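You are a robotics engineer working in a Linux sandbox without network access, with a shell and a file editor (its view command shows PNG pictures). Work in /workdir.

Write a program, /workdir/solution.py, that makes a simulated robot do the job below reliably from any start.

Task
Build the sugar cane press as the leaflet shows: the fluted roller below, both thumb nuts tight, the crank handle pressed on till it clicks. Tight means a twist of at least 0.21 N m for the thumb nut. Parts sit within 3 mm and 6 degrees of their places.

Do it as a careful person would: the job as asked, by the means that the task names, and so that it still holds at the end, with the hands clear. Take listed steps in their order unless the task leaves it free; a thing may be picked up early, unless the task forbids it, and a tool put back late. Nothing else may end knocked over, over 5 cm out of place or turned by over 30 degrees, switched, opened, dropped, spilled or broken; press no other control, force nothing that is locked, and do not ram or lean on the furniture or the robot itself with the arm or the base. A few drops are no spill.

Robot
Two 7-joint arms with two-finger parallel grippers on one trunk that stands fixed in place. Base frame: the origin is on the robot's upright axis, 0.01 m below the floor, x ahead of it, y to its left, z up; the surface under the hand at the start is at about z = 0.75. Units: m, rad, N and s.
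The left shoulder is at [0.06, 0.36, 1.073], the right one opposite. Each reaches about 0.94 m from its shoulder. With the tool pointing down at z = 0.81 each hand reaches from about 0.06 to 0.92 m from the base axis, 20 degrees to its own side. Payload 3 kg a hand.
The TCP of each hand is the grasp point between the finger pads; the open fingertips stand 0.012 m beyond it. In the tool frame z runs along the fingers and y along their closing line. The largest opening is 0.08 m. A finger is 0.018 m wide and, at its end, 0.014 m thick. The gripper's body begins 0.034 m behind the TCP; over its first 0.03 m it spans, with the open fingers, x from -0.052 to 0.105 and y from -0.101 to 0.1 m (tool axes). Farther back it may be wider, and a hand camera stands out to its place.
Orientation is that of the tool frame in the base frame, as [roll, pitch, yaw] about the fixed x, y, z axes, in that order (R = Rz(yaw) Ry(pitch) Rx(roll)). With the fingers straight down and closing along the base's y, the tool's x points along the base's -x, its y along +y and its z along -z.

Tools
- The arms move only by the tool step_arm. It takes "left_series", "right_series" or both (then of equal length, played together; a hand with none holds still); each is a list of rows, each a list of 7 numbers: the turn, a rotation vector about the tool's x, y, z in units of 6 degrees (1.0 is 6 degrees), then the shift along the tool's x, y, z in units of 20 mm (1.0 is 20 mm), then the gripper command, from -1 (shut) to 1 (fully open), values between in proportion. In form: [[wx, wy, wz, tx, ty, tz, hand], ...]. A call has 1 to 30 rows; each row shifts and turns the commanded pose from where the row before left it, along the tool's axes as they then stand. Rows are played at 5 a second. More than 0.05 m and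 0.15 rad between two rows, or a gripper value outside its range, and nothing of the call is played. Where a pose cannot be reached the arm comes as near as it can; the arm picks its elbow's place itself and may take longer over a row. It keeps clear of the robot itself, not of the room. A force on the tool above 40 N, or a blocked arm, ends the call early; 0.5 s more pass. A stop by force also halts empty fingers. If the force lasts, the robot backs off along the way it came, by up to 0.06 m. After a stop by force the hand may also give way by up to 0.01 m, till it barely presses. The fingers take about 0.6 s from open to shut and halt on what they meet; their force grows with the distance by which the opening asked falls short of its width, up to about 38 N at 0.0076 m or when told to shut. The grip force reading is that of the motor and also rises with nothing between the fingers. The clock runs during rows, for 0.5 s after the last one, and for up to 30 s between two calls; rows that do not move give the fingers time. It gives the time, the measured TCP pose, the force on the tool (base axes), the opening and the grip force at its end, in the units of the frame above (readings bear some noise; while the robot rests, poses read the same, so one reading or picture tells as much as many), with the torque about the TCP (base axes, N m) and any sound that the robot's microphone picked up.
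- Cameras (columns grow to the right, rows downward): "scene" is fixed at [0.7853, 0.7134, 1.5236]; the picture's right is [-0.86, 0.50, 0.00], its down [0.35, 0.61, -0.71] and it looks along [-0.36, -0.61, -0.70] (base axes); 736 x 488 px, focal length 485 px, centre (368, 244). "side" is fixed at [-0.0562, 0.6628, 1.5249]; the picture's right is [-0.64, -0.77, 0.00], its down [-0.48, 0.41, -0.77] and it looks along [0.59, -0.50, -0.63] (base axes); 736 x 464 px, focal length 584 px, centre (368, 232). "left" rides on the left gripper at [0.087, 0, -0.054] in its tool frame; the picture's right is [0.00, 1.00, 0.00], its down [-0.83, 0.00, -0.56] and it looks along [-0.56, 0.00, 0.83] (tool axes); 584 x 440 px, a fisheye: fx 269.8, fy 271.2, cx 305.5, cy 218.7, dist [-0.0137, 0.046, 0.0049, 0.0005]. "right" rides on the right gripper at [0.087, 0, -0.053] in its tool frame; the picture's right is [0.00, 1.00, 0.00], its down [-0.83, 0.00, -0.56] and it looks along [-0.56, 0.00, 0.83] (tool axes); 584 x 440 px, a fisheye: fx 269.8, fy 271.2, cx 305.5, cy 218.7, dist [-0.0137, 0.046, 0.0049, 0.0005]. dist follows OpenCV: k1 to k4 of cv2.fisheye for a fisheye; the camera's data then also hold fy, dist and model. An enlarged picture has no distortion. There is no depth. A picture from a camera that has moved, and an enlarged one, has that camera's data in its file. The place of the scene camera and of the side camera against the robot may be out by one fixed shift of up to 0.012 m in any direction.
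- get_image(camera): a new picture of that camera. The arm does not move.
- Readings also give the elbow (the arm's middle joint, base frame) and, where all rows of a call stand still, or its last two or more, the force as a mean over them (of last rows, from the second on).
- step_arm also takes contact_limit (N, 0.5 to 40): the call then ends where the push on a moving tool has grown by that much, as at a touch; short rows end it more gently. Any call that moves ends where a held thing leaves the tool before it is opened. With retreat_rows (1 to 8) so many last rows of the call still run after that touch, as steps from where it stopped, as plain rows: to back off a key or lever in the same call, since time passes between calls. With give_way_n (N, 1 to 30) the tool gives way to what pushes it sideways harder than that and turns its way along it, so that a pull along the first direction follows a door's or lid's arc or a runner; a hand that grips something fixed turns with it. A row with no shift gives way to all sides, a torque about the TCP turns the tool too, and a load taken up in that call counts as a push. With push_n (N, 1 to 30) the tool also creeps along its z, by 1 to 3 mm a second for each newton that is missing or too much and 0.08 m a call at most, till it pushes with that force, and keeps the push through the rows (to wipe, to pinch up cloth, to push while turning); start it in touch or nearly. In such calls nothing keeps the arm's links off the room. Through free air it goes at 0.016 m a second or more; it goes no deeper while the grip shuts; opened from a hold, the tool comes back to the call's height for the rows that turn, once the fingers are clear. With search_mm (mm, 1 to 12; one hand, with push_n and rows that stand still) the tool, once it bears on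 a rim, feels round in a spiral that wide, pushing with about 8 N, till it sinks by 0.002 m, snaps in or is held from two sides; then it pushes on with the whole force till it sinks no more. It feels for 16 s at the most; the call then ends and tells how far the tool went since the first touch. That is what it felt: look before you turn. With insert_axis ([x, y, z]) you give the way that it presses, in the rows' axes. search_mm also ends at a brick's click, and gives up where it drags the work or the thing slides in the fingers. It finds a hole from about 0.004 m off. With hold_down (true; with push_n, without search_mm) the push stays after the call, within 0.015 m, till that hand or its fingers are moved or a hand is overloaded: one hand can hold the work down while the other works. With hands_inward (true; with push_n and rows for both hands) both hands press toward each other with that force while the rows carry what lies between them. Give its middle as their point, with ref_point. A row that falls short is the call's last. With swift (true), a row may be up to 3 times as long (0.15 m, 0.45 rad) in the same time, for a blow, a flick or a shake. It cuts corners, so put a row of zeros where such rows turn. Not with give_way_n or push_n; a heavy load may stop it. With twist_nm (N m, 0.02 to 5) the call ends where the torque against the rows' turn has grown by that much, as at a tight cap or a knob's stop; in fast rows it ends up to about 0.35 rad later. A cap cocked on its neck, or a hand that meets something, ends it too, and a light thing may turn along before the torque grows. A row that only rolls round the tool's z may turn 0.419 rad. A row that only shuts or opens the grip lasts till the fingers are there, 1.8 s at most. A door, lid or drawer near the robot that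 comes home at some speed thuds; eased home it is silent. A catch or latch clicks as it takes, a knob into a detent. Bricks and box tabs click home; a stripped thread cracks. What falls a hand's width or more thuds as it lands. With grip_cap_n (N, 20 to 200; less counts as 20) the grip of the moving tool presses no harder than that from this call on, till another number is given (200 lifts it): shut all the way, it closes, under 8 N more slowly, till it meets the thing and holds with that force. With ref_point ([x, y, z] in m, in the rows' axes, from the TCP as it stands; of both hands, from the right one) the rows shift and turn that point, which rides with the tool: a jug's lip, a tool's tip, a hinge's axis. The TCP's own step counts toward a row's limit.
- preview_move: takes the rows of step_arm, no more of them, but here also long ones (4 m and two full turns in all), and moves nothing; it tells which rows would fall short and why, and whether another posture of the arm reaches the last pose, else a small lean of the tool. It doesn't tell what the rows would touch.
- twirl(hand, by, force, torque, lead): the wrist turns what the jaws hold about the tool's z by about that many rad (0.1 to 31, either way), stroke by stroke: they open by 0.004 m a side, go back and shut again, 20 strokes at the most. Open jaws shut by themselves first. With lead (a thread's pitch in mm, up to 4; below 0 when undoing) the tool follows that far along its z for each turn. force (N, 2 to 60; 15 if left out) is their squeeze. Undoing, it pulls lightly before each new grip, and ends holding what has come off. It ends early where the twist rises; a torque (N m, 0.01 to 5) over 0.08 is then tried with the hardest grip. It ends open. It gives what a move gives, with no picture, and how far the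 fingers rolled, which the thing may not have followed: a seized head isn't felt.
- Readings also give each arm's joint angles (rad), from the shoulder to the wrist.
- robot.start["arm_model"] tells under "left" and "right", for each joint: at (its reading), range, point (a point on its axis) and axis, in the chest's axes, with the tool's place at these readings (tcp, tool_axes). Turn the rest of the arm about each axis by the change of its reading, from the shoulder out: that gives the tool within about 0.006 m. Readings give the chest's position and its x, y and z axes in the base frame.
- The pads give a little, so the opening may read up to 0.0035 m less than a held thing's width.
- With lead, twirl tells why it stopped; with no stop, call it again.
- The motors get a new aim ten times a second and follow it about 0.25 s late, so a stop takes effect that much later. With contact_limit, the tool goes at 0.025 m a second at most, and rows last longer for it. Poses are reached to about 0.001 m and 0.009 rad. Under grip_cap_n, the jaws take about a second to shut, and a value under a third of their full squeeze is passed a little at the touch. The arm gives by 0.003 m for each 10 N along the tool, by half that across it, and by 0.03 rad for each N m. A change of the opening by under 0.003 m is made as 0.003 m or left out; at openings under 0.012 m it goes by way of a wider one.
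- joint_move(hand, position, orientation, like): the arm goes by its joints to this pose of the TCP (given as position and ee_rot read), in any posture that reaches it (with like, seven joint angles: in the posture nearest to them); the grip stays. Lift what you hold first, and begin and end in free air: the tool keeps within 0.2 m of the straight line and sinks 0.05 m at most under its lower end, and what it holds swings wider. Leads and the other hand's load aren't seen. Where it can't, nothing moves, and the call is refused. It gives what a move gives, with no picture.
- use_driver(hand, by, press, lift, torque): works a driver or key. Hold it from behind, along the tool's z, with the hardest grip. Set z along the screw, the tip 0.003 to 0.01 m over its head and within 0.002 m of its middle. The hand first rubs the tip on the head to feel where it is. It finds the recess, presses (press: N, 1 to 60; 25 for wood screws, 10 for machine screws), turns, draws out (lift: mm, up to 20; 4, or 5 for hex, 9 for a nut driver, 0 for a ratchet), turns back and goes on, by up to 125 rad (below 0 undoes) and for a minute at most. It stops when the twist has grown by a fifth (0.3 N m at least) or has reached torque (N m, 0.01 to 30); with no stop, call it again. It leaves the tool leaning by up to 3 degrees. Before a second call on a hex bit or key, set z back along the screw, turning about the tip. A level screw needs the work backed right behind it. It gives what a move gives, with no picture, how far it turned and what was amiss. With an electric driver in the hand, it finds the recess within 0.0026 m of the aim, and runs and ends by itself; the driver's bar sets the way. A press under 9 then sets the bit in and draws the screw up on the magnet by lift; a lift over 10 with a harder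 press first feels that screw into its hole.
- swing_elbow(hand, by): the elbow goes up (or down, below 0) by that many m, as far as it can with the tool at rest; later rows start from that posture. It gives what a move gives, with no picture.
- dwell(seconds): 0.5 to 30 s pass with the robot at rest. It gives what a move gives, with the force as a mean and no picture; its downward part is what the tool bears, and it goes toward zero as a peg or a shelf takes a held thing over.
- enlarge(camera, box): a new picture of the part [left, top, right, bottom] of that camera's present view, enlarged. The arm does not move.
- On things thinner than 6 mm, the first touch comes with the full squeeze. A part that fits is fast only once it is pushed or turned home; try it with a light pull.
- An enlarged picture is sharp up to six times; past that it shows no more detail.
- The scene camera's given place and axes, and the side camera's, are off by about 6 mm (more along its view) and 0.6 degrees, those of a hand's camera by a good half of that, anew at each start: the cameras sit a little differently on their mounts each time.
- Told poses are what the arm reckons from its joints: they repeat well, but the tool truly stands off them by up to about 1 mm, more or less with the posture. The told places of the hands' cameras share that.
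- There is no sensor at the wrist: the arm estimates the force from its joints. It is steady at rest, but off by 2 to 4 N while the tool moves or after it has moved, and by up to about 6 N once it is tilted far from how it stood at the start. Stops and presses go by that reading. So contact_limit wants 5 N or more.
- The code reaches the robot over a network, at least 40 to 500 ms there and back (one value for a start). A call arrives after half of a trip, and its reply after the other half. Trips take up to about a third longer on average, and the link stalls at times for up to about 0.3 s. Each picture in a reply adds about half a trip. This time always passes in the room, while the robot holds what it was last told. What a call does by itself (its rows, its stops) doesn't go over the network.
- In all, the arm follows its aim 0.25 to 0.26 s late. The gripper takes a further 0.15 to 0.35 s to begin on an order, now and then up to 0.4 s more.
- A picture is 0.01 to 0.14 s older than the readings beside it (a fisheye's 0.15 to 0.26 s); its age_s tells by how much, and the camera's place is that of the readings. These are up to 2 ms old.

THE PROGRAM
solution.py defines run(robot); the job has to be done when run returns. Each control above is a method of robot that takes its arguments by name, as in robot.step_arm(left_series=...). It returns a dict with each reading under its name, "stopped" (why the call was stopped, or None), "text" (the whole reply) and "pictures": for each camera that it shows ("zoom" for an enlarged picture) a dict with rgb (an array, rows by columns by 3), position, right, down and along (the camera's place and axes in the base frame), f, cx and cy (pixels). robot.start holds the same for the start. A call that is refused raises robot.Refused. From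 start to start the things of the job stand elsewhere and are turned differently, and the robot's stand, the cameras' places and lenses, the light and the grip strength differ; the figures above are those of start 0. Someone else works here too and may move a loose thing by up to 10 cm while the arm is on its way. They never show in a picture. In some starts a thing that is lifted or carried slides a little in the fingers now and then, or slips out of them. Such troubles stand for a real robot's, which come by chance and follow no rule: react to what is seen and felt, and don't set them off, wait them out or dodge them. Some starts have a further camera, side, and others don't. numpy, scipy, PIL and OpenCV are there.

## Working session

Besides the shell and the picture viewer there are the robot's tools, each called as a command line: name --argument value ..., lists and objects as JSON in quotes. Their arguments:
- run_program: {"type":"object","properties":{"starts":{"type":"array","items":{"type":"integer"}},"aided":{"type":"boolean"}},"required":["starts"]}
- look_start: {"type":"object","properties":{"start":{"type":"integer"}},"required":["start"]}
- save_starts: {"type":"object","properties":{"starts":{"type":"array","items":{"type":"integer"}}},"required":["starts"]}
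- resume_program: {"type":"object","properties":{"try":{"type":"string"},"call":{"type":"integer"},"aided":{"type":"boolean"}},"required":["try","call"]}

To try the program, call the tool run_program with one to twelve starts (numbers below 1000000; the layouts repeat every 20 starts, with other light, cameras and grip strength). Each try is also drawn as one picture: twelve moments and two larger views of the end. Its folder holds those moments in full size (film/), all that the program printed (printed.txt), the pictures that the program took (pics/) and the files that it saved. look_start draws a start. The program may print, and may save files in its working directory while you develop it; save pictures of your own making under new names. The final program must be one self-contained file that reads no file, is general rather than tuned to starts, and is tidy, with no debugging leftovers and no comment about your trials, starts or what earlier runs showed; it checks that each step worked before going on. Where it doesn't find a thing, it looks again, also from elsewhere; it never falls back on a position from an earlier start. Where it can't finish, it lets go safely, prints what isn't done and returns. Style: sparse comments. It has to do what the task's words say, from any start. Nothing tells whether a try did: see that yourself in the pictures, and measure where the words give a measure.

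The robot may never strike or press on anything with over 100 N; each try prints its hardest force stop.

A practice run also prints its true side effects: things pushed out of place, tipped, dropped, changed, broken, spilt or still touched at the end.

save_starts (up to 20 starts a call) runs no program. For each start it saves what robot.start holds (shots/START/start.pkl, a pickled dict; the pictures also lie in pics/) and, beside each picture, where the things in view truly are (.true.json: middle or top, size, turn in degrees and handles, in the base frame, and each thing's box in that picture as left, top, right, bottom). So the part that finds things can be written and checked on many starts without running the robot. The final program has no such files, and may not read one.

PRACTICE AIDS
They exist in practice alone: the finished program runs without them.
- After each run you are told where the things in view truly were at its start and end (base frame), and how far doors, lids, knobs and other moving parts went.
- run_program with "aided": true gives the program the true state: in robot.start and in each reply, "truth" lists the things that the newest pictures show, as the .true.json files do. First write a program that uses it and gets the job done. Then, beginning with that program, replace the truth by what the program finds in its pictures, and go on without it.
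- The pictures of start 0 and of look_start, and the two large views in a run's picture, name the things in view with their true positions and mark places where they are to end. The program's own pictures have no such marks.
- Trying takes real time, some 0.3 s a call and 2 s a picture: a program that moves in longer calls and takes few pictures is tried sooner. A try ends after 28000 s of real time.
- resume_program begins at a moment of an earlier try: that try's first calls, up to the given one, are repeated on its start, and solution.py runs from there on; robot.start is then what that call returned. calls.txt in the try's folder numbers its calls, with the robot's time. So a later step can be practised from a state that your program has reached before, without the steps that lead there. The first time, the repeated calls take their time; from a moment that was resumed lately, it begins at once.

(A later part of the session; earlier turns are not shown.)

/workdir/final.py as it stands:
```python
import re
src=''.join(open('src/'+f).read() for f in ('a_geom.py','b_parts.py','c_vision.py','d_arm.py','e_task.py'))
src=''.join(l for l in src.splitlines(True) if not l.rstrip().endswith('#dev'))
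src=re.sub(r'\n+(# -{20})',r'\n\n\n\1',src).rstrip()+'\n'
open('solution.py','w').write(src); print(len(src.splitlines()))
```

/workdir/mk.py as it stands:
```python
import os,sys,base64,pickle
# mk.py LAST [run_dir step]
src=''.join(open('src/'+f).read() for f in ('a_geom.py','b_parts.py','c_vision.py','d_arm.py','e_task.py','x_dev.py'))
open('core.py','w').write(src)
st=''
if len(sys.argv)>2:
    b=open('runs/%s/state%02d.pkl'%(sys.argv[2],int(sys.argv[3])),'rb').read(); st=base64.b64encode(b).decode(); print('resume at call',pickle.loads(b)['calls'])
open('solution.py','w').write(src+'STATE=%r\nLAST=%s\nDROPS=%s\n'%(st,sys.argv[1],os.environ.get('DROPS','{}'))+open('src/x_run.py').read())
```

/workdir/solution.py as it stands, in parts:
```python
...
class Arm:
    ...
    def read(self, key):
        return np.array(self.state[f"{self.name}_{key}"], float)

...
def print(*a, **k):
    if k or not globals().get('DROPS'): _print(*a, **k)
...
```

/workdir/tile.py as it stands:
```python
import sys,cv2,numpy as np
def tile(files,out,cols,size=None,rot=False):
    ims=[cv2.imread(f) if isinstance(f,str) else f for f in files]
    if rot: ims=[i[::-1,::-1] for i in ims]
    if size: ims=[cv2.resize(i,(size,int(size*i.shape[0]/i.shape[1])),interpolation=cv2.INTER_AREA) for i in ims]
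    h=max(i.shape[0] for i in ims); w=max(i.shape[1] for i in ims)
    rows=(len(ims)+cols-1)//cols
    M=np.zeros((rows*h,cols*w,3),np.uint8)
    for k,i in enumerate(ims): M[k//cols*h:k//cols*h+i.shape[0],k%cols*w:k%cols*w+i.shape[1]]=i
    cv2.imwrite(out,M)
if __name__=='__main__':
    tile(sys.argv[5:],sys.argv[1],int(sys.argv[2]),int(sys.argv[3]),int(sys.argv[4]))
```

```bash
cd /workdir && export OMP_NUM_THREADS=1 OPENBLAS_NUM_THREADS=1; python3 mk.py 12 >/dev/null; python3 final.py; awk 'length>120{print FILENAME":"FNR": "length}' solution.py; timeout 560 python3 lay.py 0 1 2 3 4 5 6 7 8 9 > l0.txt 2>&1 & timeout 560 python3 lay.py 10 11 12 13 14 15 16 17 18 19 > l1.txt 2>&1; wait; cat l0.txt l1.txt | cut -c1-220
```

```text
1990
0 ju:R0.5 fl:L0.2 ta:R0.4 ta:L1.4 sm:R0.0 sh:R0.4 sh:L0.5 to:R0.3 th:R0.6 th:R0.8 fe:L0.8 cr:L0.3
1 ju:R0.6 fl:R0.9 ta:L0.3 ta:R0.3 sm:R0.3 sh:L0.5 sh:L0.7 to:R0.6 th:R0.8 th:R0.8 fe:L0.7 cr:R1.0
2 ju:R0.5 fl:R0.4 ta:L0.4 ta:L(ta)2.3>R0.3 sm:R0.1 sh:R0.4 sh:L0.6 to:R0.3 th:R0.8 th:R0.8 fe:R0.7 cr:L0.5
3 ju:R0.5 fl:R0.4 ta:L0.3 ta:R0.3 sm:R0.3 sh:R0.4 sh:L0.5 to:R0.3 th:R0.8 th:R0.8 fe:L0.7 cr:R0.8
4 ju:R0.8 fl:R0.5 ta:L(ta)2.5>L0.3 15s ta:L(ta)2.6>R0.3 8s sm:R0.2 sh:L0.4 sh:L0.6 to:R0.3 th:R0.6 th:R0.8 fe:R0.7 cr:R0.8
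5 ju:L0.9 fl:L0.2 ta:R0.4 ta:R0.3 sm:L0.1 sh:R0.4 sh:R(sh)2.9>R0.4 11s to:L0.7 th:R0.6 th:R0.8 fe:L0.7 cr:L0.8
6 ju:R0.5 fl:L0.2 ta:L0.4 ta:L0.3 sm:L0.3 sh:R0.4 sh:R0.6 to:L0.3 th:R0.5 th:R0.8 fe:L0.7 cr:L(cr)2.9>R0.4 11s
7 ju:R0.5 fl:R0.5 ta:L0.3 ta:R0.3 sm:R0.2 sh:L0.4 sh:R0.6 to:R0.7 th:R0.8 th:R0.8 fe:R0.7 cr:R0.9
8 ju:L0.6 fl:R0.2 ta:L0.3 ta:R0.3 sm:R0.0 sh:L0.4 sh:L0.8 to:R0.5 th:R0.8 th:R(th)3.2>R0.4 10s fe:L0.7 cr:R0.8
9 ju:R0.3 fl:R0.1 ta:L0.3 ta:R0.3 sm:R0.0 sh:L0.4 sh:R0.4 to:R0.4 th:R0.6 th:R0.8 fe:R0.7 cr:R0.6
10 ju:R0.7 fl:R0.2 ta:L0.3 ta:R0.3 sm:R0.0 sh:R0.4 sh:L0.5 to:R0.3 th:R0.4 th:R0.8 fe:L0.7 cr:R0.8
11 ju:R0.5 fl:R0.6 ta:L0.3 ta:L0.4 sm:R0.2 sh:L0.4 sh:L(sh)2.5>L0.4 11s to:R0.3 th:R0.8 th:R0.8 fe:R0.7 cr:R0.8
12 ju:R0.5 fl:R0.5 ta:L0.5 ta:L0.4 sm:R0.1 sh:R0.4 sh:L0.5 to:R0.3 th:R0.9 th:R0.9 fe:R0.7 cr:R0.9
13 ju:R0.5 fl:R0.5 ta:L0.5 ta:R0.3 sm:R0.1 sh:L0.5 sh:R(sh)2.5>R0.4 10s to:R0.3 th:R0.4 th:R0.8 fe:L0.7 cr:R0.9
14 ju:R0.5 fl:R0.2 ta:L0.3 ta:R0.3 sm:R0.0 sh:L0.4 sh:L0.9 to:R0.3 th:R0.7 th:R0.8 fe:L0.7 cr:R0.7
15 ju:L0.4 fl:L0.6 ta:L0.3 ta:R0.3 sm:R0.5 sh:L0.4 sh:L0.6 to:R0.4 th:R0.7 th:R0.8 fe:R0.7 cr:L1.2
16 ju:R0.4 fl:R0.2 ta:R0.3 ta:R(ta)3.4>R0.3 sm:R0.4 sh:R0.5 sh:R0.5 to:L(to)2.9>R0.3 th:R0.6 th:R0.8 fe:R0.7 cr:R0.5
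17 ju:R0.8 fl:R0.8 ta:L0.4 ta:R0.6 sm:R0.3 sh:L0.5 sh:R0.6 to:R0.5 th:R0.6 th:R0.8 fe:R0.7 cr:L0.3
18 ju:R0.5 fl:R0.5 ta:L0.3 ta:L0.4 sm:R0.2 sh:L0.4 sh:R0.6 to:R0.3 th:R0.6 th:R1.5 fe:R0.7 cr:R0.9
19 ju:R0.6 fl:R0.8 ta:L0.4 ta:R0.3 sm:R0.3 sh:R0.5 sh:L0.8 to:R(to)2.3>R0.3 th:R0.6 th:R1.2 fe:R0.7 cr:R1.0
```

```bash
cd /workdir && sed -n 1,250p solution.py
```

```text
"""Builds the sugar cane press in the leaflet's order, guided by edge models of its parts."""
import contextlib
import dataclasses
import functools
import heapq
import itertools

import cv2
import numpy as np
from scipy.ndimage import maximum_filter1d
from scipy.optimize import least_squares
from scipy.spatial.transform import Rotation

MM = 0.001
DEG = np.pi / 180


# ---------------------------------------------------------------- poses

def spin(vector):
    return Rotation.from_rotvec(vector).as_matrix()


def spin_of(matrix):
    return Rotation.from_matrix(matrix).as_rotvec()


def pose(position=(0, 0, 0), turn=np.eye(3)):
    T = np.eye(4)
    T[:3, :3], T[:3, 3] = turn, position
    return T


def shift(x=0.0, y=0.0, z=0.0):
    return pose((x, y, z))


def rx(angle):
    return pose(turn=spin((angle, 0, 0)))


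def ry(angle):
    return pose(turn=spin((0, angle, 0)))


def rz(angle):
    return pose(turn=spin((0, 0, angle)))


def inv(T):
    return pose(-T[:3, :3].T @ T[:3, 3], T[:3, :3].T)


def carry(T, points):
    return np.asarray(points) @ T[:3, :3].T + T[:3, 3]


def nudged(T, step):
    """T shifted by step[:3] and turned by step[3:] about its own origin, both in the outer axes."""
    return pose(T[:3, 3] + step[:3], spin(step[3:]) @ T[:3, :3])


def offset(A, B):
    """The nudge that takes A to B."""
    return np.r_[B[:3, 3] - A[:3, 3], spin_of(B[:3, :3] @ A[:3, :3].T)]


def apart(A, B):
    step = offset(A, B)
    return np.linalg.norm(step[:3]), np.linalg.norm(step[3:])


def heading(T):
    return np.arctan2(T[1, 0], T[0, 0])


def levelled(T):
    return pose(T[:3, 3]) @ rz(heading(T))


def unit(v):
    return v / np.maximum(np.linalg.norm(v, axis=-1, keepdims=True), 1e-12)


def dot(a, b):
    return np.einsum("...i,...i->...", a, b)


UP = np.array([0, 0, 1.0])
DOWN = ry(np.pi)


# ---------------------------------------------------------------- solid models

class Prism:
    """Outlines (mm; holes run clockwise) drawn out along one axis."""

    def __init__(self, loops, lo, hi, axis=2, bevel=0.0):
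        self.loops = [np.asarray(loop, float) * MM for loop in loops]
        self.lo, self.hi = sorted((lo * MM, hi * MM))
        self.bevel = bevel * MM
        self.order = [(axis + 1) % 3, (axis + 2) % 3, axis]
        self.corner = np.vstack(self.loops)
        self.side = np.vstack([np.roll(loop, -1, 0) - loop for loop in self.loops])
        self.least, self.most = self.corner.min(0), self.corner.max(0)

    def edges(self, spacing):
        """Rows of point, tangent, the two faces' normals, smoothness and bevel."""
        rows, up, back = [], np.array([0, 0, 1.0]), np.argsort(self.order)

        def add(a, b, at, n1, n2, smooth):
            for t in at:
                vectors = (a + t * (b - a), unit(b - a), n1, n2)
                rows.append(np.r_[np.concatenate([v[back] for v in vectors]), smooth, self.bevel * (not smooth)])

        def spread(length):
            n = max(1, round(length / spacing))
            return (np.arange(n) + 0.5) / n

        for loop in self.loops:
            sides = np.roll(loop, -1, 0) - loop
            normals = unit(np.c_[sides[:, 1], -sides[:, 0], 0 * sides[:, 0]])
            for i, (a, side, normal) in enumerate(zip(loop, sides, normals)):
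                length = np.linalg.norm(side)
                smooth = normal @ normals[i - 1] > 0.9
                if not smooth or i % max(1, round(spacing / length)) == 0:
                    for z, cap in ((self.lo, -up), (self.hi, up)):
                        add(np.r_[a, z], np.r_[a + side, z], spread(length), normal, cap, False)
                if sides[i - 1] @ normal[:2] > 0:
                    add(np.r_[a, self.lo], np.r_[a, self.hi], spread(self.hi - self.lo), normal, normals[i - 1], smooth)
        return np.array(rows)

    def crossings(self, start, way):
        gap = self.corner - start[:, None]
        det = way[:, None, 0] * self.side[:, 1] - way[:, None, 1] * self.side[:, 0] + 1e-20
        t = (gap[..., 0] * self.side[:, 1] - gap[..., 1] * self.side[:, 0]) / det
        s = (gap[..., 0] * way[:, None, 1] - gap[..., 1] * way[:, None, 0]) / det
        return ((t > 0) & (t < 1) & (s >= 0) & (s < 1)).sum(1)

    def encloses(self, flat):
        return self.crossings(flat, np.tile([1.0, 0.37], (len(flat), 1))) % 2 == 1

    def blocks(self, a, b):
        """Whether each segment from a to b passes through the solid."""
        way = (b - a)[:, self.order]
        a = a[:, self.order]
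        ends = (np.array([[self.lo], [self.hi]]) - a[:, 2]) / (way[:, 2] + 1e-15)
        t0, t1 = np.maximum(ends.min(0), 0), np.minimum(ends.max(0), 1)
        p, q = a[:, :2] + t0[:, None] * way[:, :2], a[:, :2] + t1[:, None] * way[:, :2]
        hit = (t0 < t1) & (np.maximum(p, q) > self.least).all(1) & (np.minimum(p, q) < self.most).all(1)
        if hit.any():
            hit[hit] = (self.crossings(p[hit], (q - p)[hit]) > 0) | self.encloses(p[hit])
        return hit

    def distance(self, points, reach):
        """The least distance of the points from the solid (below 0 inside), or reach if that is less."""
        p = points[:, self.order]
        along = np.maximum(self.lo - p[:, 2], p[:, 2] - self.hi)
        near = (along < reach) & (np.maximum(self.least - p[:, :2], p[:, :2] - self.most).max(1) < reach)
        if not near.any():
            return reach
        flat, along = p[near, :2], along[near]
        gap = flat[:, None] - self.corner
        t = np.clip(dot(gap, self.side) / dot(self.side, self.side), 0, 1)
        across = np.linalg.norm(gap - t[..., None] * self.side, axis=2).min(1) * (1 - 2 * self.encloses(flat))
        outside = np.hypot(np.maximum(along, 0), np.maximum(across, 0))
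        return min(reach, (outside + np.minimum(np.maximum(along, across), 0)).min())


def arc(u, v, radius, start=0.0, end=352.5, step=7.5):
    angles = np.linspace(start, end, round(abs(end - start) / step) + 1) * DEG
    return list(zip(u + radius * np.cos(angles), v + radius * np.sin(angles)))


def rect(u0, u1, v0, v1):
    (u0, u1), (v0, v1) = sorted((u0, u1)), sorted((v0, v1))
    return [(u0, v0), (u1, v0), (u1, v1), (u0, v1)]


def rounded(u, v, radius):
    corners = ((1, 1), (-1, 1), (-1, -1), (1, -1))
    return [p for k, (a, b) in enumerate(corners)
            for p in arc(a * (u - radius), b * (v - radius), radius, 90 * k, 90 * k + 90, 15)]


def box(x0, x1, y0, y1, z0, z1, bevel=0.0):
    return Prism([rect(x0, x1, y0, y1)], z0, z1, bevel=bevel)


def disc(x, y, radius, z0, z1, bevel=0.0):
    return Prism([arc(x, y, radius)], z0, z1, bevel=bevel)


def shaft(radius, y0, y1, x=0.0, bevel=0.0):
    return Prism([arc(0, x, radius)], y0, y1, axis=1, bevel=bevel)


class Model:
    """A union of prisms, with points along its edges; the true edges may stray from these by rough (mm)."""

    def __init__(self, solids, spacing=2.03, rough=0.3):
        self.solids, self.shells, self.rough = solids, [], rough * MM
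        rows = []
        for solid in solids:
            edges = solid.edges(spacing * MM)
            point, n1, n2 = edges[:, :3], edges[:, 6:9], edges[:, 9:12]
            self.shells.append(point)
            buried = np.zeros(len(edges), bool)
            for probe in (point + (n1 - 0.5 * n2) * 0.2 * MM, point + (n2 - 0.5 * n1) * 0.2 * MM):
                for other in solids:
                    if other is not solid:
                        buried |= other.blocks(probe, probe + 1e-7)
            rows.append(edges[~buried])
        rows = np.vstack(rows)
        self.point, self.tangent, self.n1, self.n2 = (rows[:, k:k + 3] for k in (0, 3, 6, 9))
        self.smooth, self.bevel = rows[:, 12] > 0, rows[:, 13:]
        self.middle = (self.point.min(0) + self.point.max(0)) / 2
        self.heart = (self.shells[0].min(0) + self.shells[0].max(0)) / 2
        self.radius = np.linalg.norm(self.point - self.middle, axis=1).max()

    def standing(self, turn):
        return shift(z=-carry(turn, self.point)[:, 2].min()) @ turn

    def hides(self, points, eye):
        hidden = np.zeros(len(points), bool)
        for solid in self.solids:
            hidden[~hidden] = solid.blocks(points[~hidden], eye[None])
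        return hidden

    def outline(self, eye):
        """Index, place and is-a-silhouette of the edge points that can be seen from eye."""
        sight = unit(eye - self.point)
        f1, f2 = dot(self.n1, sight), dot(self.n2, sight)
        rim = (f1 > 0) != (f2 > 0)
        index = np.flatnonzero(rim | (~self.smooth & (np.minimum(f1, f2) > 0.06)))
        both = self.n1[index] + self.n2[index]
        free = ~self.hides(self.point[index] + both * 0.05 * MM, eye)
        index, both = index[free], both[free]
        out = unit(np.cross(self.tangent[index], sight[index]))
        out = np.where(rim[index, None], out * np.sign(dot(out, both))[:, None], unit(both))
        return index, self.point[index] + self.bevel[index] * (out - both), rim[index]

    def distance(self, points, reach):
        points = points[np.linalg.norm(points - self.middle, axis=1) < self.radius + max(reach, 0)]
        for solid in self.solids if len(points) else ():
            reach = solid.distance(points, reach)
        return reach


# ---------------------------------------------------------------- the kit (mm)
```

```bash
cd /workdir && rm -rf src_v10 && cp -r src src_v10 && python3 final.py && python3 -m py_compile solution.py && grep -cE "note\(|snap\(|chaos|DEV|dump\(|open\(|#dev|UNITS" solution.py; python3 - <<'EOF'
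import ast,builtins,collections
src=open('/workdir/solution.py').read(); t=ast.parse(src)
used=collections.Counter([n.id for n in ast.walk(t) if isinstance(n,ast.Name) and isinstance(n.ctx,ast.Load)]+[n.attr for n in ast.walk(t) if isinstance(n,ast.Attribute) and isinstance(n.ctx,ast.Load)])
defined={n.name for n in ast.walk(t) if isinstance(n,(ast.FunctionDef,ast.ClassDef))}|{n.id for n in ast.walk(t) if isinstance(n,ast.Name) and isinstance(n.ctx,ast.Store)}|{n.arg for n in ast.walk(t) if isinstance(n,ast.arg)}|{(a.asname or a.name) for n in ast.walk(t) if isinstance(n,(ast.Import,ast.ImportFrom)) for a in n.names}|{n.name for n in ast.walk(t) if isinstance(n,ast.ExceptHandler) and n.name}
attrs={n.attr for n in ast.walk(t) if isinstance(n,ast.Attribute) and isinstance(n.ctx,ast.Store)}
print('unused',sorted(d for d in defined|attrs if not used[d]))
print('undefined',sorted({n.id for n in ast.walk(t) if isinstance(n,ast.Name)}-defined-set(dir(builtins))))
EOF
md5sum solution.py
```

```text
1990
0
unused ['_', 'run']
undefined []
13972b1ee217c2663ddc82f9ec89bbca  solution.py
```

run_program --starts '[320,321,322,323,324,325,326,327,328,329]'

```text
start 320: the program ran to its end; ended at 1206 s after 455 calls; force stops 0; side effects: none; picture: runs/051_start320/film.png
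truly, at the start (base frame, m): juice pan middle [0.348, 0.279, 0.764], turned 4.0 degrees; fluted roller middle [0.557, -0.274, 0.781], turned -180.0 degrees; smooth roller middle [0.639, -0.247, 0.781], turned -177.0 degrees; tall block middle [0.331, 0.085, 0.776], turned -156.0 degrees; short block middle [0.356, 0.153, 0.761], turned 25.0 degrees; tall block middle [0.438, 0.405, 0.776], turned 157.0 degrees; short block middle [0.528, 0.49, 0.761], turned 61.0 degrees; top bridge middle [0.559, 0.25, 0.763], turned 171.0 degrees; feed plate middle [0.539, 0.38, 0.806], turned -105.0 degrees; thumb nut middle [0.428, -0.368, 0.76], turned -51.0 degrees; thumb nut middle [0.545, -0.143, 0.76], turned -168.0 degrees; crank handle middle [0.415, -0.225, 0.762], turned 25.0 degrees; roller rest middle [0.597, -0.252, 0.756], turned -84.0 degrees; cane press leaflet middle [0.826, -0.058, 0.882], turned -84.0 degrees; plate rest middle [0.539, 0.38, 0.762], turned -105.0 degrees
truly, at the end (base frame, m): juice pan middle [0.513, 0.006, 0.772], turned 95.0 degrees; fluted roller middle [0.515, -0.011, 0.829], turned -176.0 degrees; smooth roller middle [0.513, 0.006, 0.882], turned 5.0 degrees; tall block middle [0.508, 0.071, 0.856], turned -85.0 degrees; short block middle [0.508, 0.072, 0.894], turned 94.0 degrees; tall block middle [0.518, -0.059, 0.856], turned 94.0 degrees; short block middle [0.518, -0.058, 0.894], turned 95.0 degrees; top bridge middle [0.514, 0.006, 0.92], turned 94.0 degrees; feed plate middle [0.467, 0.002, 0.856], turned 94.0 degrees; thumb nut middle [0.498, -0.06, 0.925], turned 69.0 degrees; thumb nut middle [0.528, 0.073, 0.925], turned -10.0 degrees; crank handle middle [0.523, -0.122, 0.804], turned 6.0 degrees
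Trying again: the thumb nut isn't where it was seen.
The press is built.

start 321: the program ran to its end; ended at 1239 s after 416 calls; force stops 0; side effects: none; picture: runs/051_start321/film.png
truly, at the start (base frame, m): juice pan middle [0.428, 0.194, 0.745], turned -123.0 degrees; fluted roller middle [0.44, -0.473, 0.763], turned 173.0 degrees; smooth roller middle [0.524, -0.457, 0.763], turned 177.0 degrees; tall block middle [0.496, -0.034, 0.758], turned 161.0 degrees; short block middle [0.393, -0.152, 0.743], turned 20.0 degrees; tall block middle [0.348, 0.053, 0.758], turned 178.0 degrees; short block middle [0.428, -0.023, 0.743], turned -120.0 degrees; top bridge middle [0.651, -0.082, 0.744], turned -77.0 degrees; feed plate middle [0.681, 0.129, 0.787], turned -118.0 degrees; thumb nut middle [0.42, -0.094, 0.741], turned 167.0 degrees; thumb nut middle [0.372, -0.267, 0.741], turned -144.0 degrees; crank handle middle [0.308, -0.542, 0.743], turned -23.0 degrees; cane press leaflet middle [0.818, -0.248, 0.864], turned -90.0 degrees; roller rest middle [0.482, -0.456, 0.738], turned -90.0 degrees; plate rest middle [0.681, 0.129, 0.743], turned -118.0 degrees
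truly, at the end (base frame, m): juice pan middle [0.522, -0.216, 0.753], turned -95.0 degrees; fluted roller middle [0.52, -0.235, 0.811], turned 175.0 degrees; smooth roller middle [0.522, -0.217, 0.864], turned 175.0 degrees; tall block middle [0.528, -0.152, 0.838], turned 85.0 degrees; short block middle [0.516, -0.281, 0.876], turned 86.0 degrees; tall block middle [0.516, -0.282, 0.838], turned 85.0 degrees; short block middle [0.527, -0.152, 0.876], turned -95.0 degrees; top bridge middle [0.522, -0.218, 0.902], turned -95.0 degrees; feed plate middle [0.476, -0.212, 0.838], turned 85.0 degrees; thumb nut middle [0.547, -0.154, 0.907], turned 157.0 degrees; thumb nut middle [0.496, -0.28, 0.907], turned -85.0 degrees; crank handle middle [0.51, -0.346, 0.786], turned -4.0 degrees
The press is built.

start 322: the program ran to its end; ended at 1542 s after 530 calls; force stops 0; side effects: none; picture: runs/051_start322/film.png
truly, at the start (base frame, m): juice pan middle [0.366, 0.317, 0.754], turned -178.0 degrees; fluted roller middle [0.548, -0.32, 0.772], turned 149.0 degrees; smooth roller middle [0.631, -0.339, 0.772], turned 152.0 degrees; tall block middle [0.33, -0.142, 0.767], turned -152.0 degrees; short block middle [0.312, 0.197, 0.752], turned -113.0 degrees; tall block middle [0.558, 0.046, 0.767], turned -125.0 degrees; short block middle [0.462, 0.067, 0.752], turned -12.0 degrees; top bridge middle [0.439, 0.154, 0.753], turned 22.0 degrees; feed plate middle [0.57, 0.231, 0.796], turned -101.0 degrees; thumb nut middle [0.614, -0.084, 0.75], turned -37.0 degrees; thumb nut middle [0.347, -0.038, 0.75], turned -59.0 degrees; crank handle middle [0.395, -0.334, 0.752], turned -16.0 degrees; plate rest middle [0.57, 0.231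, 0.752], turned -101.0 degrees; roller rest middle [0.593, -0.322, 0.747], turned -115.0 degrees; cane press leaflet middle [0.807, -0.041, 0.873], turned -84.0 degrees
truly, at the end (base frame, m): juice pan middle [0.487, -0.101, 0.762], turned -86.0 degrees; fluted roller middle [0.489, -0.119, 0.82], turned -176.0 degrees; smooth roller middle [0.488, -0.101, 0.873], turned -176.0 degrees; tall block middle [0.483, -0.036, 0.847], turned 94.0 degrees; short block middle [0.483, -0.036, 0.885], turned 95.0 degrees; tall block middle [0.492, -0.166, 0.847], turned -86.0 degrees; short block middle [0.493, -0.166, 0.885], turned 95.0 degrees; top bridge middle [0.489, -0.1, 0.911], turned -86.0 degrees; feed plate middle [0.442, -0.104, 0.847], turned 95.0 degrees; thumb nut middle [0.503, -0.034, 0.916], turned 108.0 degrees; thumb nut middle [0.473, -0.167, 0.916], turned -115.0 degrees; crank handle middle [0.498, -0.23, 0.795], turned 5.0 degrees
Trying again: the short block isn't where it was seen.
Trying again: the left hand didn't arrive (stopped in row 8 (left hand): the held thing left the tool; the commanded pose is now the measured one).
Trying again: the right hand didn't arrive (stopped in row 7 (right hand): the held thing left the tool; the commanded pose is now the measured one).
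The press is built.

start 323: the program ran to its end; ended at 1268 s after 479 calls; force stops 0; side effects: none; picture: runs/051_start323/film.png
truly, at the start (base frame, m): juice pan middle [0.476, 0.138, 0.758], turned 35.0 degrees; fluted roller middle [0.55, -0.503, 0.775], turned 171.0 degrees; smooth roller middle [0.635, -0.49, 0.775], turned 174.0 degrees; tall block middle [0.686, -0.157, 0.77], turned 22.0 degrees; short block middle [0.702, -0.078, 0.755], turned -66.0 degrees; tall block middle [0.538, -0.067, 0.77], turned -168.0 degrees; short block middle [0.476, -0.074, 0.755], turned 49.0 degrees; top bridge middle [0.636, 0.015, 0.757], turned -4.0 degrees; feed plate middle [0.635, 0.182, 0.8], turned -108.0 degrees; thumb nut middle [0.406, -0.086, 0.754], turned -43.0 degrees; thumb nut middle [0.389, -0.362, 0.754], turned 80.0 degrees; crank handle middle [0.434, -0.615, 0.756], turned -41.0 degrees; plate rest middle [0.635, 0.182, 0.756], turned -108.0 degrees
truly, at the end (base frame, m): juice pan middle [0.529, -0.227, 0.766], turned 86.0 degrees; fluted roller middle [0.528, -0.245, 0.823], turned 176.0 degrees; smooth roller middle [0.53, -0.227, 0.876], turned -4.0 degrees; tall block middle [0.525, -0.292, 0.85], turned -94.0 degrees; short block middle [0.534, -0.162, 0.888], turned -92.0 degrees; tall block middle [0.534, -0.162, 0.85], turned 86.0 degrees; short block middle [0.525, -0.292, 0.888], turned -94.0 degrees; top bridge middle [0.53, -0.228, 0.914], turned -94.0 degrees; feed plate middle [0.483, -0.223, 0.85], turned -94.0 degrees; thumb nut middle [0.554, -0.163, 0.919], turned -37.0 degrees; thumb nut middle [0.505, -0.29, 0.919], turned 139.0 degrees; crank handle middle [0.52, -0.356, 0.798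], turned 175.0 degrees
Trying again: the short block isn't where it was seen.
Trying again: the left hand didn't arrive (stopped in row 6 (left hand): the held thing left the tool; the commanded pose is now the measured one).
The press is built.

start 324: the program ran to its end; ended at 1228 s after 570 calls; force stops 0; side effects: none; picture: runs/051_start324/film.png
truly, at the start (base frame, m): juice pan middle [0.37, 0.241, 0.762], turned 83.0 degrees; fluted roller middle [0.495, -0.385, 0.78], turned 172.0 degrees; smooth roller middle [0.579, -0.369, 0.78], turned 175.0 degrees; tall block middle [0.516, 0.17, 0.775], turned -94.0 degrees; short block middle [0.271, 0.001, 0.76], turned 56.0 degrees; tall block middle [0.386, -0.024, 0.775], turned -36.0 degrees; short block middle [0.338, -0.155, 0.76], turned -133.0 degrees; top bridge middle [0.457, 0.062, 0.761], turned 11.0 degrees; feed plate middle [0.501, 0.25, 0.804], turned -66.0 degrees; thumb nut middle [0.617, -0.258, 0.758], turned -167.0 degrees; thumb nut middle [0.387, -0.282, 0.758], turned 81.0 degrees; crank handle middle [0.398, -0.403, 0.76], turned -4.0 degrees; cane press leaflet middle [0.799, -0.215, 0.881], turned -86.0 degrees; plate rest middle [0.501, 0.25, 0.76], turned -66.0 degrees; roller rest middle [0.537, -0.368, 0.755], turned -92.0 degrees
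truly, at the end (base frame, m): juice pan middle [0.403, 0.083, 0.766], turned -49.0 degrees; fluted roller middle [0.495, -0.385, 0.78], turned 172.0 degrees; smooth roller middle [0.579, -0.369, 0.78], turned 175.0 degrees; tall block middle [0.516, 0.17, 0.775], turned -94.0 degrees; short block middle [0.271, 0.001, 0.76], turned 56.0 degrees; tall block middle [0.356, -0.014, 0.775], turned -83.0 degrees; short block middle [0.338, -0.155, 0.76], turned -133.0 degrees; top bridge middle [0.462, 0.031, 0.761], turned 1.0 degrees; feed plate middle [0.501, 0.25, 0.804], turned -66.0 degrees; thumb nut middle [0.617, -0.258, 0.758], turned -167.0 degrees; thumb nut middle [0.387, -0.282, 0.758], turned 81.0 degrees; crank handle middle [0.398, -0.403, 0.76], turned -4.0 degrees
Trying again: the juice pan isn't in its seat.
Trying again: the juice pan isn't where it was seen.
Trying again: the juice pan isn't where it was seen.
Trying again: the juice pan isn't where it was seen.
Trying again: the juice pan isn't where it was seen.
Trying again: no juice pan is in sight.
Trying again: no juice pan is in sight.
Giving up: no juice pan is in sight.
Not done: juice pan, fluted roller, tall block, tall block, smooth roller, short block, short block, top bridge, thumb nut, thumb nut, feed plate, crank handle.

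start 325: the program ran to its end; ended at 1190 s after 415 calls; force stops 0; side effects: none; picture: runs/051_start325/film.png
truly, at the start (base frame, m): juice pan middle [0.477, 0.406, 0.759], turned -147.0 degrees; fluted roller middle [0.452, -0.3, 0.776], turned 175.0 degrees; smooth roller middle [0.535, -0.281, 0.776], turned 178.0 degrees; tall block middle [0.377, 0.202, 0.771], turned -32.0 degrees; short block middle [0.617, 0.033, 0.756], turned 8.0 degrees; tall block middle [0.477, 0.099, 0.771], turned 156.0 degrees; short block middle [0.555, 0.206, 0.756], turned 135.0 degrees; top bridge middle [0.366, -0.064, 0.758], turned 89.0 degrees; feed plate middle [0.672, 0.336, 0.801], turned -53.0 degrees; thumb nut middle [0.35, -0.264, 0.755], turned 22.0 degrees; thumb nut middle [0.599, -0.37, 0.755], turned 119.0 degrees; crank handle middle [0.319, -0.394, 0.757], turned 1.0 degrees; cane press leaflet middle [0.753, -0.175, 0.877], turned -93.0 degrees; plate rest middle [0.672, 0.336, 0.757], turned -53.0 degrees; palm knob middle [0.427, 0.645, 0.762], turned -93.0 degrees; roller rest middle [0.493, -0.282, 0.751], turned -89.0 degrees
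truly, at the end (base frame, m): juice pan middle [0.499, -0.049, 0.767], turned 86.0 degrees; fluted roller middle [0.498, -0.067, 0.824], turned 177.0 degrees; smooth roller middle [0.498, -0.05, 0.877], turned -3.0 degrees; tall block middle [0.495, -0.114, 0.851], turned -94.0 degrees; short block middle [0.495, -0.115, 0.889], turned -94.0 degrees; tall block middle [0.503, 0.015, 0.851], turned -93.0 degrees; short block middle [0.502, 0.015, 0.889], turned 87.0 degrees; top bridge middle [0.5, -0.05, 0.915], turned 87.0 degrees; feed plate middle [0.453, -0.047, 0.851], turned -93.0 degrees; thumb nut middle [0.475, -0.114, 0.92], turned 69.0 degrees; thumb nut middle [0.522, 0.014, 0.92], turned -160.0 degrees; crank handle middle [0.49, -0.179, 0.799], turned 177.0 degrees
The press is built.

start 326: the program ran to its end; ended at 1285 s after 499 calls; force stops 1, the hardest at 40 N; side effects: none; picture: runs/051_start326/film.png
truly, at the start (base frame, m): juice pan middle [0.392, 0.21, 0.759], turned -106.0 degrees; fluted roller middle [0.397, -0.353, 0.777], turned 170.0 degrees; smooth roller middle [0.482, -0.341, 0.777], turned 173.0 degrees; tall block middle [0.621, -0.222, 0.771], turned -163.0 degrees; short block middle [0.327, 0.33, 0.757], turned -54.0 degrees; tall block middle [0.29, -0.159, 0.771], turned -105.0 degrees; short block middle [0.331, 0.004, 0.757], turned 173.0 degrees; top bridge middle [0.595, 0.039, 0.758], turned -62.0 degrees; feed plate middle [0.653, 0.265, 0.801], turned -104.0 degrees; thumb nut middle [0.605, -0.301, 0.755], turned -135.0 degrees; thumb nut middle [0.436, -0.499, 0.755], turned -77.0 degrees; crank handle middle [0.272, -0.442, 0.757], turned -7.0 degrees; plate rest middle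 [0.653, 0.265, 0.757], turned -104.0 degrees; roller rest middle [0.44, -0.339, 0.752], turned -94.0 degrees; cane press leaflet middle [0.786, -0.151, 0.878], turned -90.0 degrees
truly, at the end (base frame, m): juice pan middle [0.47, -0.104, 0.767], turned -92.0 degrees; fluted roller middle [0.469, -0.122, 0.824], turned 178.0 degrees; smooth roller middle [0.47, -0.104, 0.878], turned -2.0 degrees; tall block middle [0.472, -0.039, 0.851], turned -92.0 degrees; short block middle [0.473, -0.038, 0.89], turned -92.0 degrees; tall block middle [0.468, -0.169, 0.851], turned -92.0 degrees; short block middle [0.467, -0.169, 0.89], turned 87.0 degrees; top bridge middle [0.471, -0.104, 0.915], turned -92.0 degrees; feed plate middle [0.424, -0.101, 0.851], turned 88.0 degrees; thumb nut middle [0.493, -0.04, 0.92], turned 24.0 degrees; thumb nut middle [0.447, -0.168, 0.92], turned 50.0 degrees; crank handle middle [0.465, -0.233, 0.799], turned -1.0 degrees
Trying again: the right hand didn't arrive (stopped in row 15 (right hand): the held thing left the tool; the commanded pose is now the measured one).
Trying again: the top bridge isn't where it was seen.
The press is built.

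start 327: the program ran to its end; ended at 1136 s after 412 calls; force stops 0; side effects: none; picture: runs/051_start327/film.png
truly, at the start (base frame, m): juice pan middle [0.379, 0.14, 0.753], turned 35.0 degrees; fluted roller middle [0.505, -0.412, 0.77], turned 173.0 degrees; smooth roller middle [0.589, -0.395, 0.77], turned 177.0 degrees; tall block middle [0.376, -0.126, 0.765], turned 64.0 degrees; short block middle [0.381, -0.212, 0.75], turned -133.0 degrees; tall block middle [0.598, 0.033, 0.765], turned 16.0 degrees; short block middle [0.391, -0.023, 0.75], turned 9.0 degrees; top bridge middle [0.57, 0.121, 0.752], turned 178.0 degrees; feed plate middle [0.555, 0.228, 0.795], turned -103.0 degrees; thumb nut middle [0.652, -0.141, 0.749], turned 157.0 degrees; thumb nut middle [0.406, -0.512, 0.749], turned -163.0 degrees; crank handle middle [0.363, -0.426, 0.751], turned 20.0 degrees; plate rest middle [0.555, 0.228, 0.751], turned -103.0 degrees; cane press leaflet middle [0.791, 0.002, 0.871], turned -85.0 degrees; roller rest middle [0.547, -0.394, 0.745], turned -91.0 degrees
truly, at the end (base frame, m): juice pan middle [0.523, -0.126, 0.761], turned 93.0 degrees; fluted roller middle [0.524, -0.144, 0.818], turned -176.0 degrees; smooth roller middle [0.523, -0.126, 0.871], turned 4.0 degrees; tall block middle [0.519, -0.06, 0.845], turned -86.0 degrees; short block middle [0.519, -0.061, 0.883], turned 94.0 degrees; tall block middle [0.527, -0.191, 0.845], turned -86.0 degrees; short block middle [0.527, -0.191, 0.883], turned -86.0 degrees; top bridge middle [0.523, -0.126, 0.909], turned -87.0 degrees; feed plate middle [0.477, -0.129, 0.845], turned -86.0 degrees; thumb nut middle [0.507, -0.192, 0.914], turned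 -155.0 degrees; thumb nut middle [0.539, -0.06, 0.914], turned -5.0 degrees; crank handle middle [0.532, -0.255, 0.793], turned 4.0 degrees
The press is built.

start 328: the program ran to its end; ended at 1494 s after 559 calls; force stops 0; side effects: none; picture: runs/051_start328/film.png
truly, at the start (base frame, m): juice pan middle [0.409, -0.016, 0.76], turned -31.0 degrees; fluted roller middle [0.595, -0.415, 0.778], turned -159.0 degrees; smooth roller middle [0.662, -0.361, 0.778], turned -156.0 degrees; tall block middle [0.438, 0.3, 0.773], turned 88.0 degrees; short block middle [0.76, 0.089, 0.758], turned 178.0 degrees; tall block middle [0.437, 0.168, 0.773], turned 175.0 degrees; short block middle [0.706, 0.27, 0.758], turned 48.0 degrees; top bridge middle [0.592, 0.119, 0.759], turned 18.0 degrees; feed plate middle [0.566, 0.271, 0.802], turned -91.0 degrees; thumb nut middle [0.598, -0.223, 0.756], turned -39.0 degrees; thumb nut middle [0.407, -0.452, 0.756], turned 5.0 degrees; crank handle middle [0.421, -0.338, 0.758], turned 31.0 degrees; plate rest middle [0.566, 0.271, 0.758], turned -91.0 degrees; cane press leaflet middle [0.913, -0.135, 0.879], turned -86.0 degrees; roller rest middle [0.624, -0.38, 0.753], turned -63.0 degrees
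truly, at the end (base frame, m): juice pan middle [0.589, -0.111, 0.768], turned -88.0 degrees; fluted roller middle [0.59, -0.13, 0.826], turned 2.0 degrees; smooth roller middle [0.589, -0.112, 0.879], turned 2.0 degrees; tall block middle [0.587, -0.047, 0.853], turned -88.0 degrees; short block middle [0.592, -0.177, 0.891], turned -87.0 degrees; tall block middle [0.592, -0.177, 0.853], turned 92.0 degrees; short block middle [0.587, -0.047, 0.891], turned 94.0 degrees; top bridge middle [0.59, -0.112, 0.917], turned -88.0 degrees; feed plate middle [0.544, -0.115, 0.853], turned -87.0 degrees; thumb nut middle [0.572, -0.178, 0.922], turned 115.0 degrees; thumb nut middle [0.607, -0.046, 0.922], turned 135.0 degrees; crank handle middle [0.595, -0.242, 0.801], turned 176.0 degrees
Trying again: the right hand didn't arrive (stopped in row 8 (right hand): the held thing left the tool; the commanded pose is now the measured one).
Trying again: the right hand didn't arrive (stopped in row 15 (right hand): the held thing left the tool; the commanded pose is now the measured one).
Trying again: the right hand didn't arrive (stopped in row 7 (right hand): the held thing left the tool; the commanded pose is now the measured one).
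Trying again: the top bridge isn't where it was seen.
The press is built.

start 329: the program ran to its end; ended at 2226 s after 935 calls; force stops 0; side effects: none; picture: runs/051_start329/film.png
truly, at the start (base frame, m): juice pan middle [0.495, 0.165, 0.748], turned -23.0 degrees; fluted roller middle [0.729, -0.52, 0.765], turned -162.0 degrees; smooth roller middle [0.799, -0.47, 0.765], turned -159.0 degrees; tall block middle [0.678, 0.229, 0.76], turned -178.0 degrees; short block middle [0.558, -0.062, 0.745], turned -53.0 degrees; tall block middle [0.572, 0.039, 0.76], turned 159.0 degrees; short block middle [0.491, -0.114, 0.745], turned 103.0 degrees; top bridge middle [0.759, 0.015, 0.747], turned -17.0 degrees; feed plate middle [0.63, 0.134, 0.79], turned -61.0 degrees; thumb nut middle [0.51, -0.21, 0.744], turned 78.0 degrees; thumb nut middle [0.594, -0.384, 0.744], turned 164.0 degrees; crank handle middle [0.48, -0.588, 0.746], turned 3.0 degrees; plate rest middle [0.63, 0.134, 0.746], turned -61.0 degrees; palm knob middle [0.499, 0.457, 0.751], turned -87.0 degrees
truly, at the end (base frame, m): juice pan middle [0.649, -0.226, 0.756], turned 93.0 degrees; fluted roller middle [0.65, -0.243, 0.813], turned 3.0 degrees; smooth roller middle [0.799, -0.47, 0.765], turned -157.0 degrees; tall block middle [0.653, -0.312, 0.836], turned 3.0 degrees; short block middle [0.558, -0.062, 0.745], turned -53.0 degrees; tall block middle [0.645, -0.161, 0.84], turned -87.0 degrees; short block middle [0.512, -0.153, 0.745], turned -63.0 degrees; top bridge middle [0.759, 0.015, 0.747], turned -17.0 degrees; feed plate middle [0.63, 0.134, 0.79], turned -61.0 degrees; thumb nut middle [0.51, -0.21, 0.744], turned 78.0 degrees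; thumb nut middle [0.594, -0.384, 0.744], turned 164.0 degrees; crank handle middle [0.48, -0.588, 0.746], turned 3.0 degrees
Trying again: the tall block isn't in its seat.
Trying again: no tall block is in sight.
Trying again: no tall block is in sight.
Trying again: no tall block is in sight.
Trying again: no tall block is in sight.
Trying again: no tall block is in sight.
Trying again: no tall block is in sight.
Giving up: no tall block is in sight.
Not done: tall block, smooth roller, short block, short block, top bridge, thumb nut, thumb nut, feed plate, crank handle.
```

```bash
cd /workdir && ls && ls runs 2>/dev/null | tail -5; wc -l src/*.py solution.py; cat m3.py
```

```text
__pycache__
build.sh
cases.py
cases30.pkl
chk.py
core.py
dg.py
ed.py
eye0.pkl
final.py
frames.pkl
l0.txt
l1.txt
lay.py
lg.sh
lib0.py
m1.py
m2.py
m3.py
marg.py
measure.py
mk.py
mont.py
o1.txt
o2.txt
off.py
offv.py
p1.py
p2.py
p3.py
p4.py
par.sh
pics
runs
shots
solution.py
src
src_v1
src_v10
src_v2
src_v3
src_v4
src_v5
src_v6
src_v7
src_v8
src_v9
start0
starts.txt
sumc.py
t1.py
t10.py
t11.py
t12.py
t13.py
t14.py
t15.py
t16.py
t17.py
t18.py
t19.py
t2.py
t20.py
t21.py
t22.py
t23.py
t24.py
t25.py
t26.py
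t27.py
t28.py
t29.py
t3.py
t30.py
t31.py
t32.py
t33.py
t34.py
t35.py
t36.py
t37.py
t4.py
t5.py
t6.py
t7.py
t8.py
t9.py
tile.py
tr.py
tri.py
why.py
051_start325
051_start326
051_start327
051_start328
051_start329
   249 src/a_geom.py
   248 src/b_parts.py
   430 src/c_vision.py
   205 src/d_arm.py
   893 src/e_task.py
    54 src/x_collect.py
    75 src/x_dev.py
    23 src/x_run.py
  1990 solution.py
  4167 total
import sys,glob,os,cv2
from tile import tile
def files(d):
    calls=[int(l.split()[0]) for l in open(d+'/calls.txt') if 'enlarge' in l]
    f=sorted(glob.glob(d+'/pics/*_zoom.png'),key=lambda f:int(os.path.basename(f).split('_')[0]))
    return dict(zip(calls[::-1],f[::-1]))
if __name__=='__main__':
    ims=[]
    for a in sys.argv[2:]:
        s,c=a.split('@'); F=files('runs/%s_start%s'%(sys.argv[1],s)); k=[x for x in sorted(F) if x>=int(c)][0]
        im=cv2.imread(F[k])[::-1,::-1]
        sc=400/max(im.shape[:2]); im=cv2.resize(im,None,fx=sc,fy=sc,interpolation=cv2.INTER_AREA)
        cv2.putText(im,'%s@%d'%(s,k),(4,16),0,0.55,(255,255,0),2); ims.append(im)
    tile(ims,'pics/m2.png',3)
```

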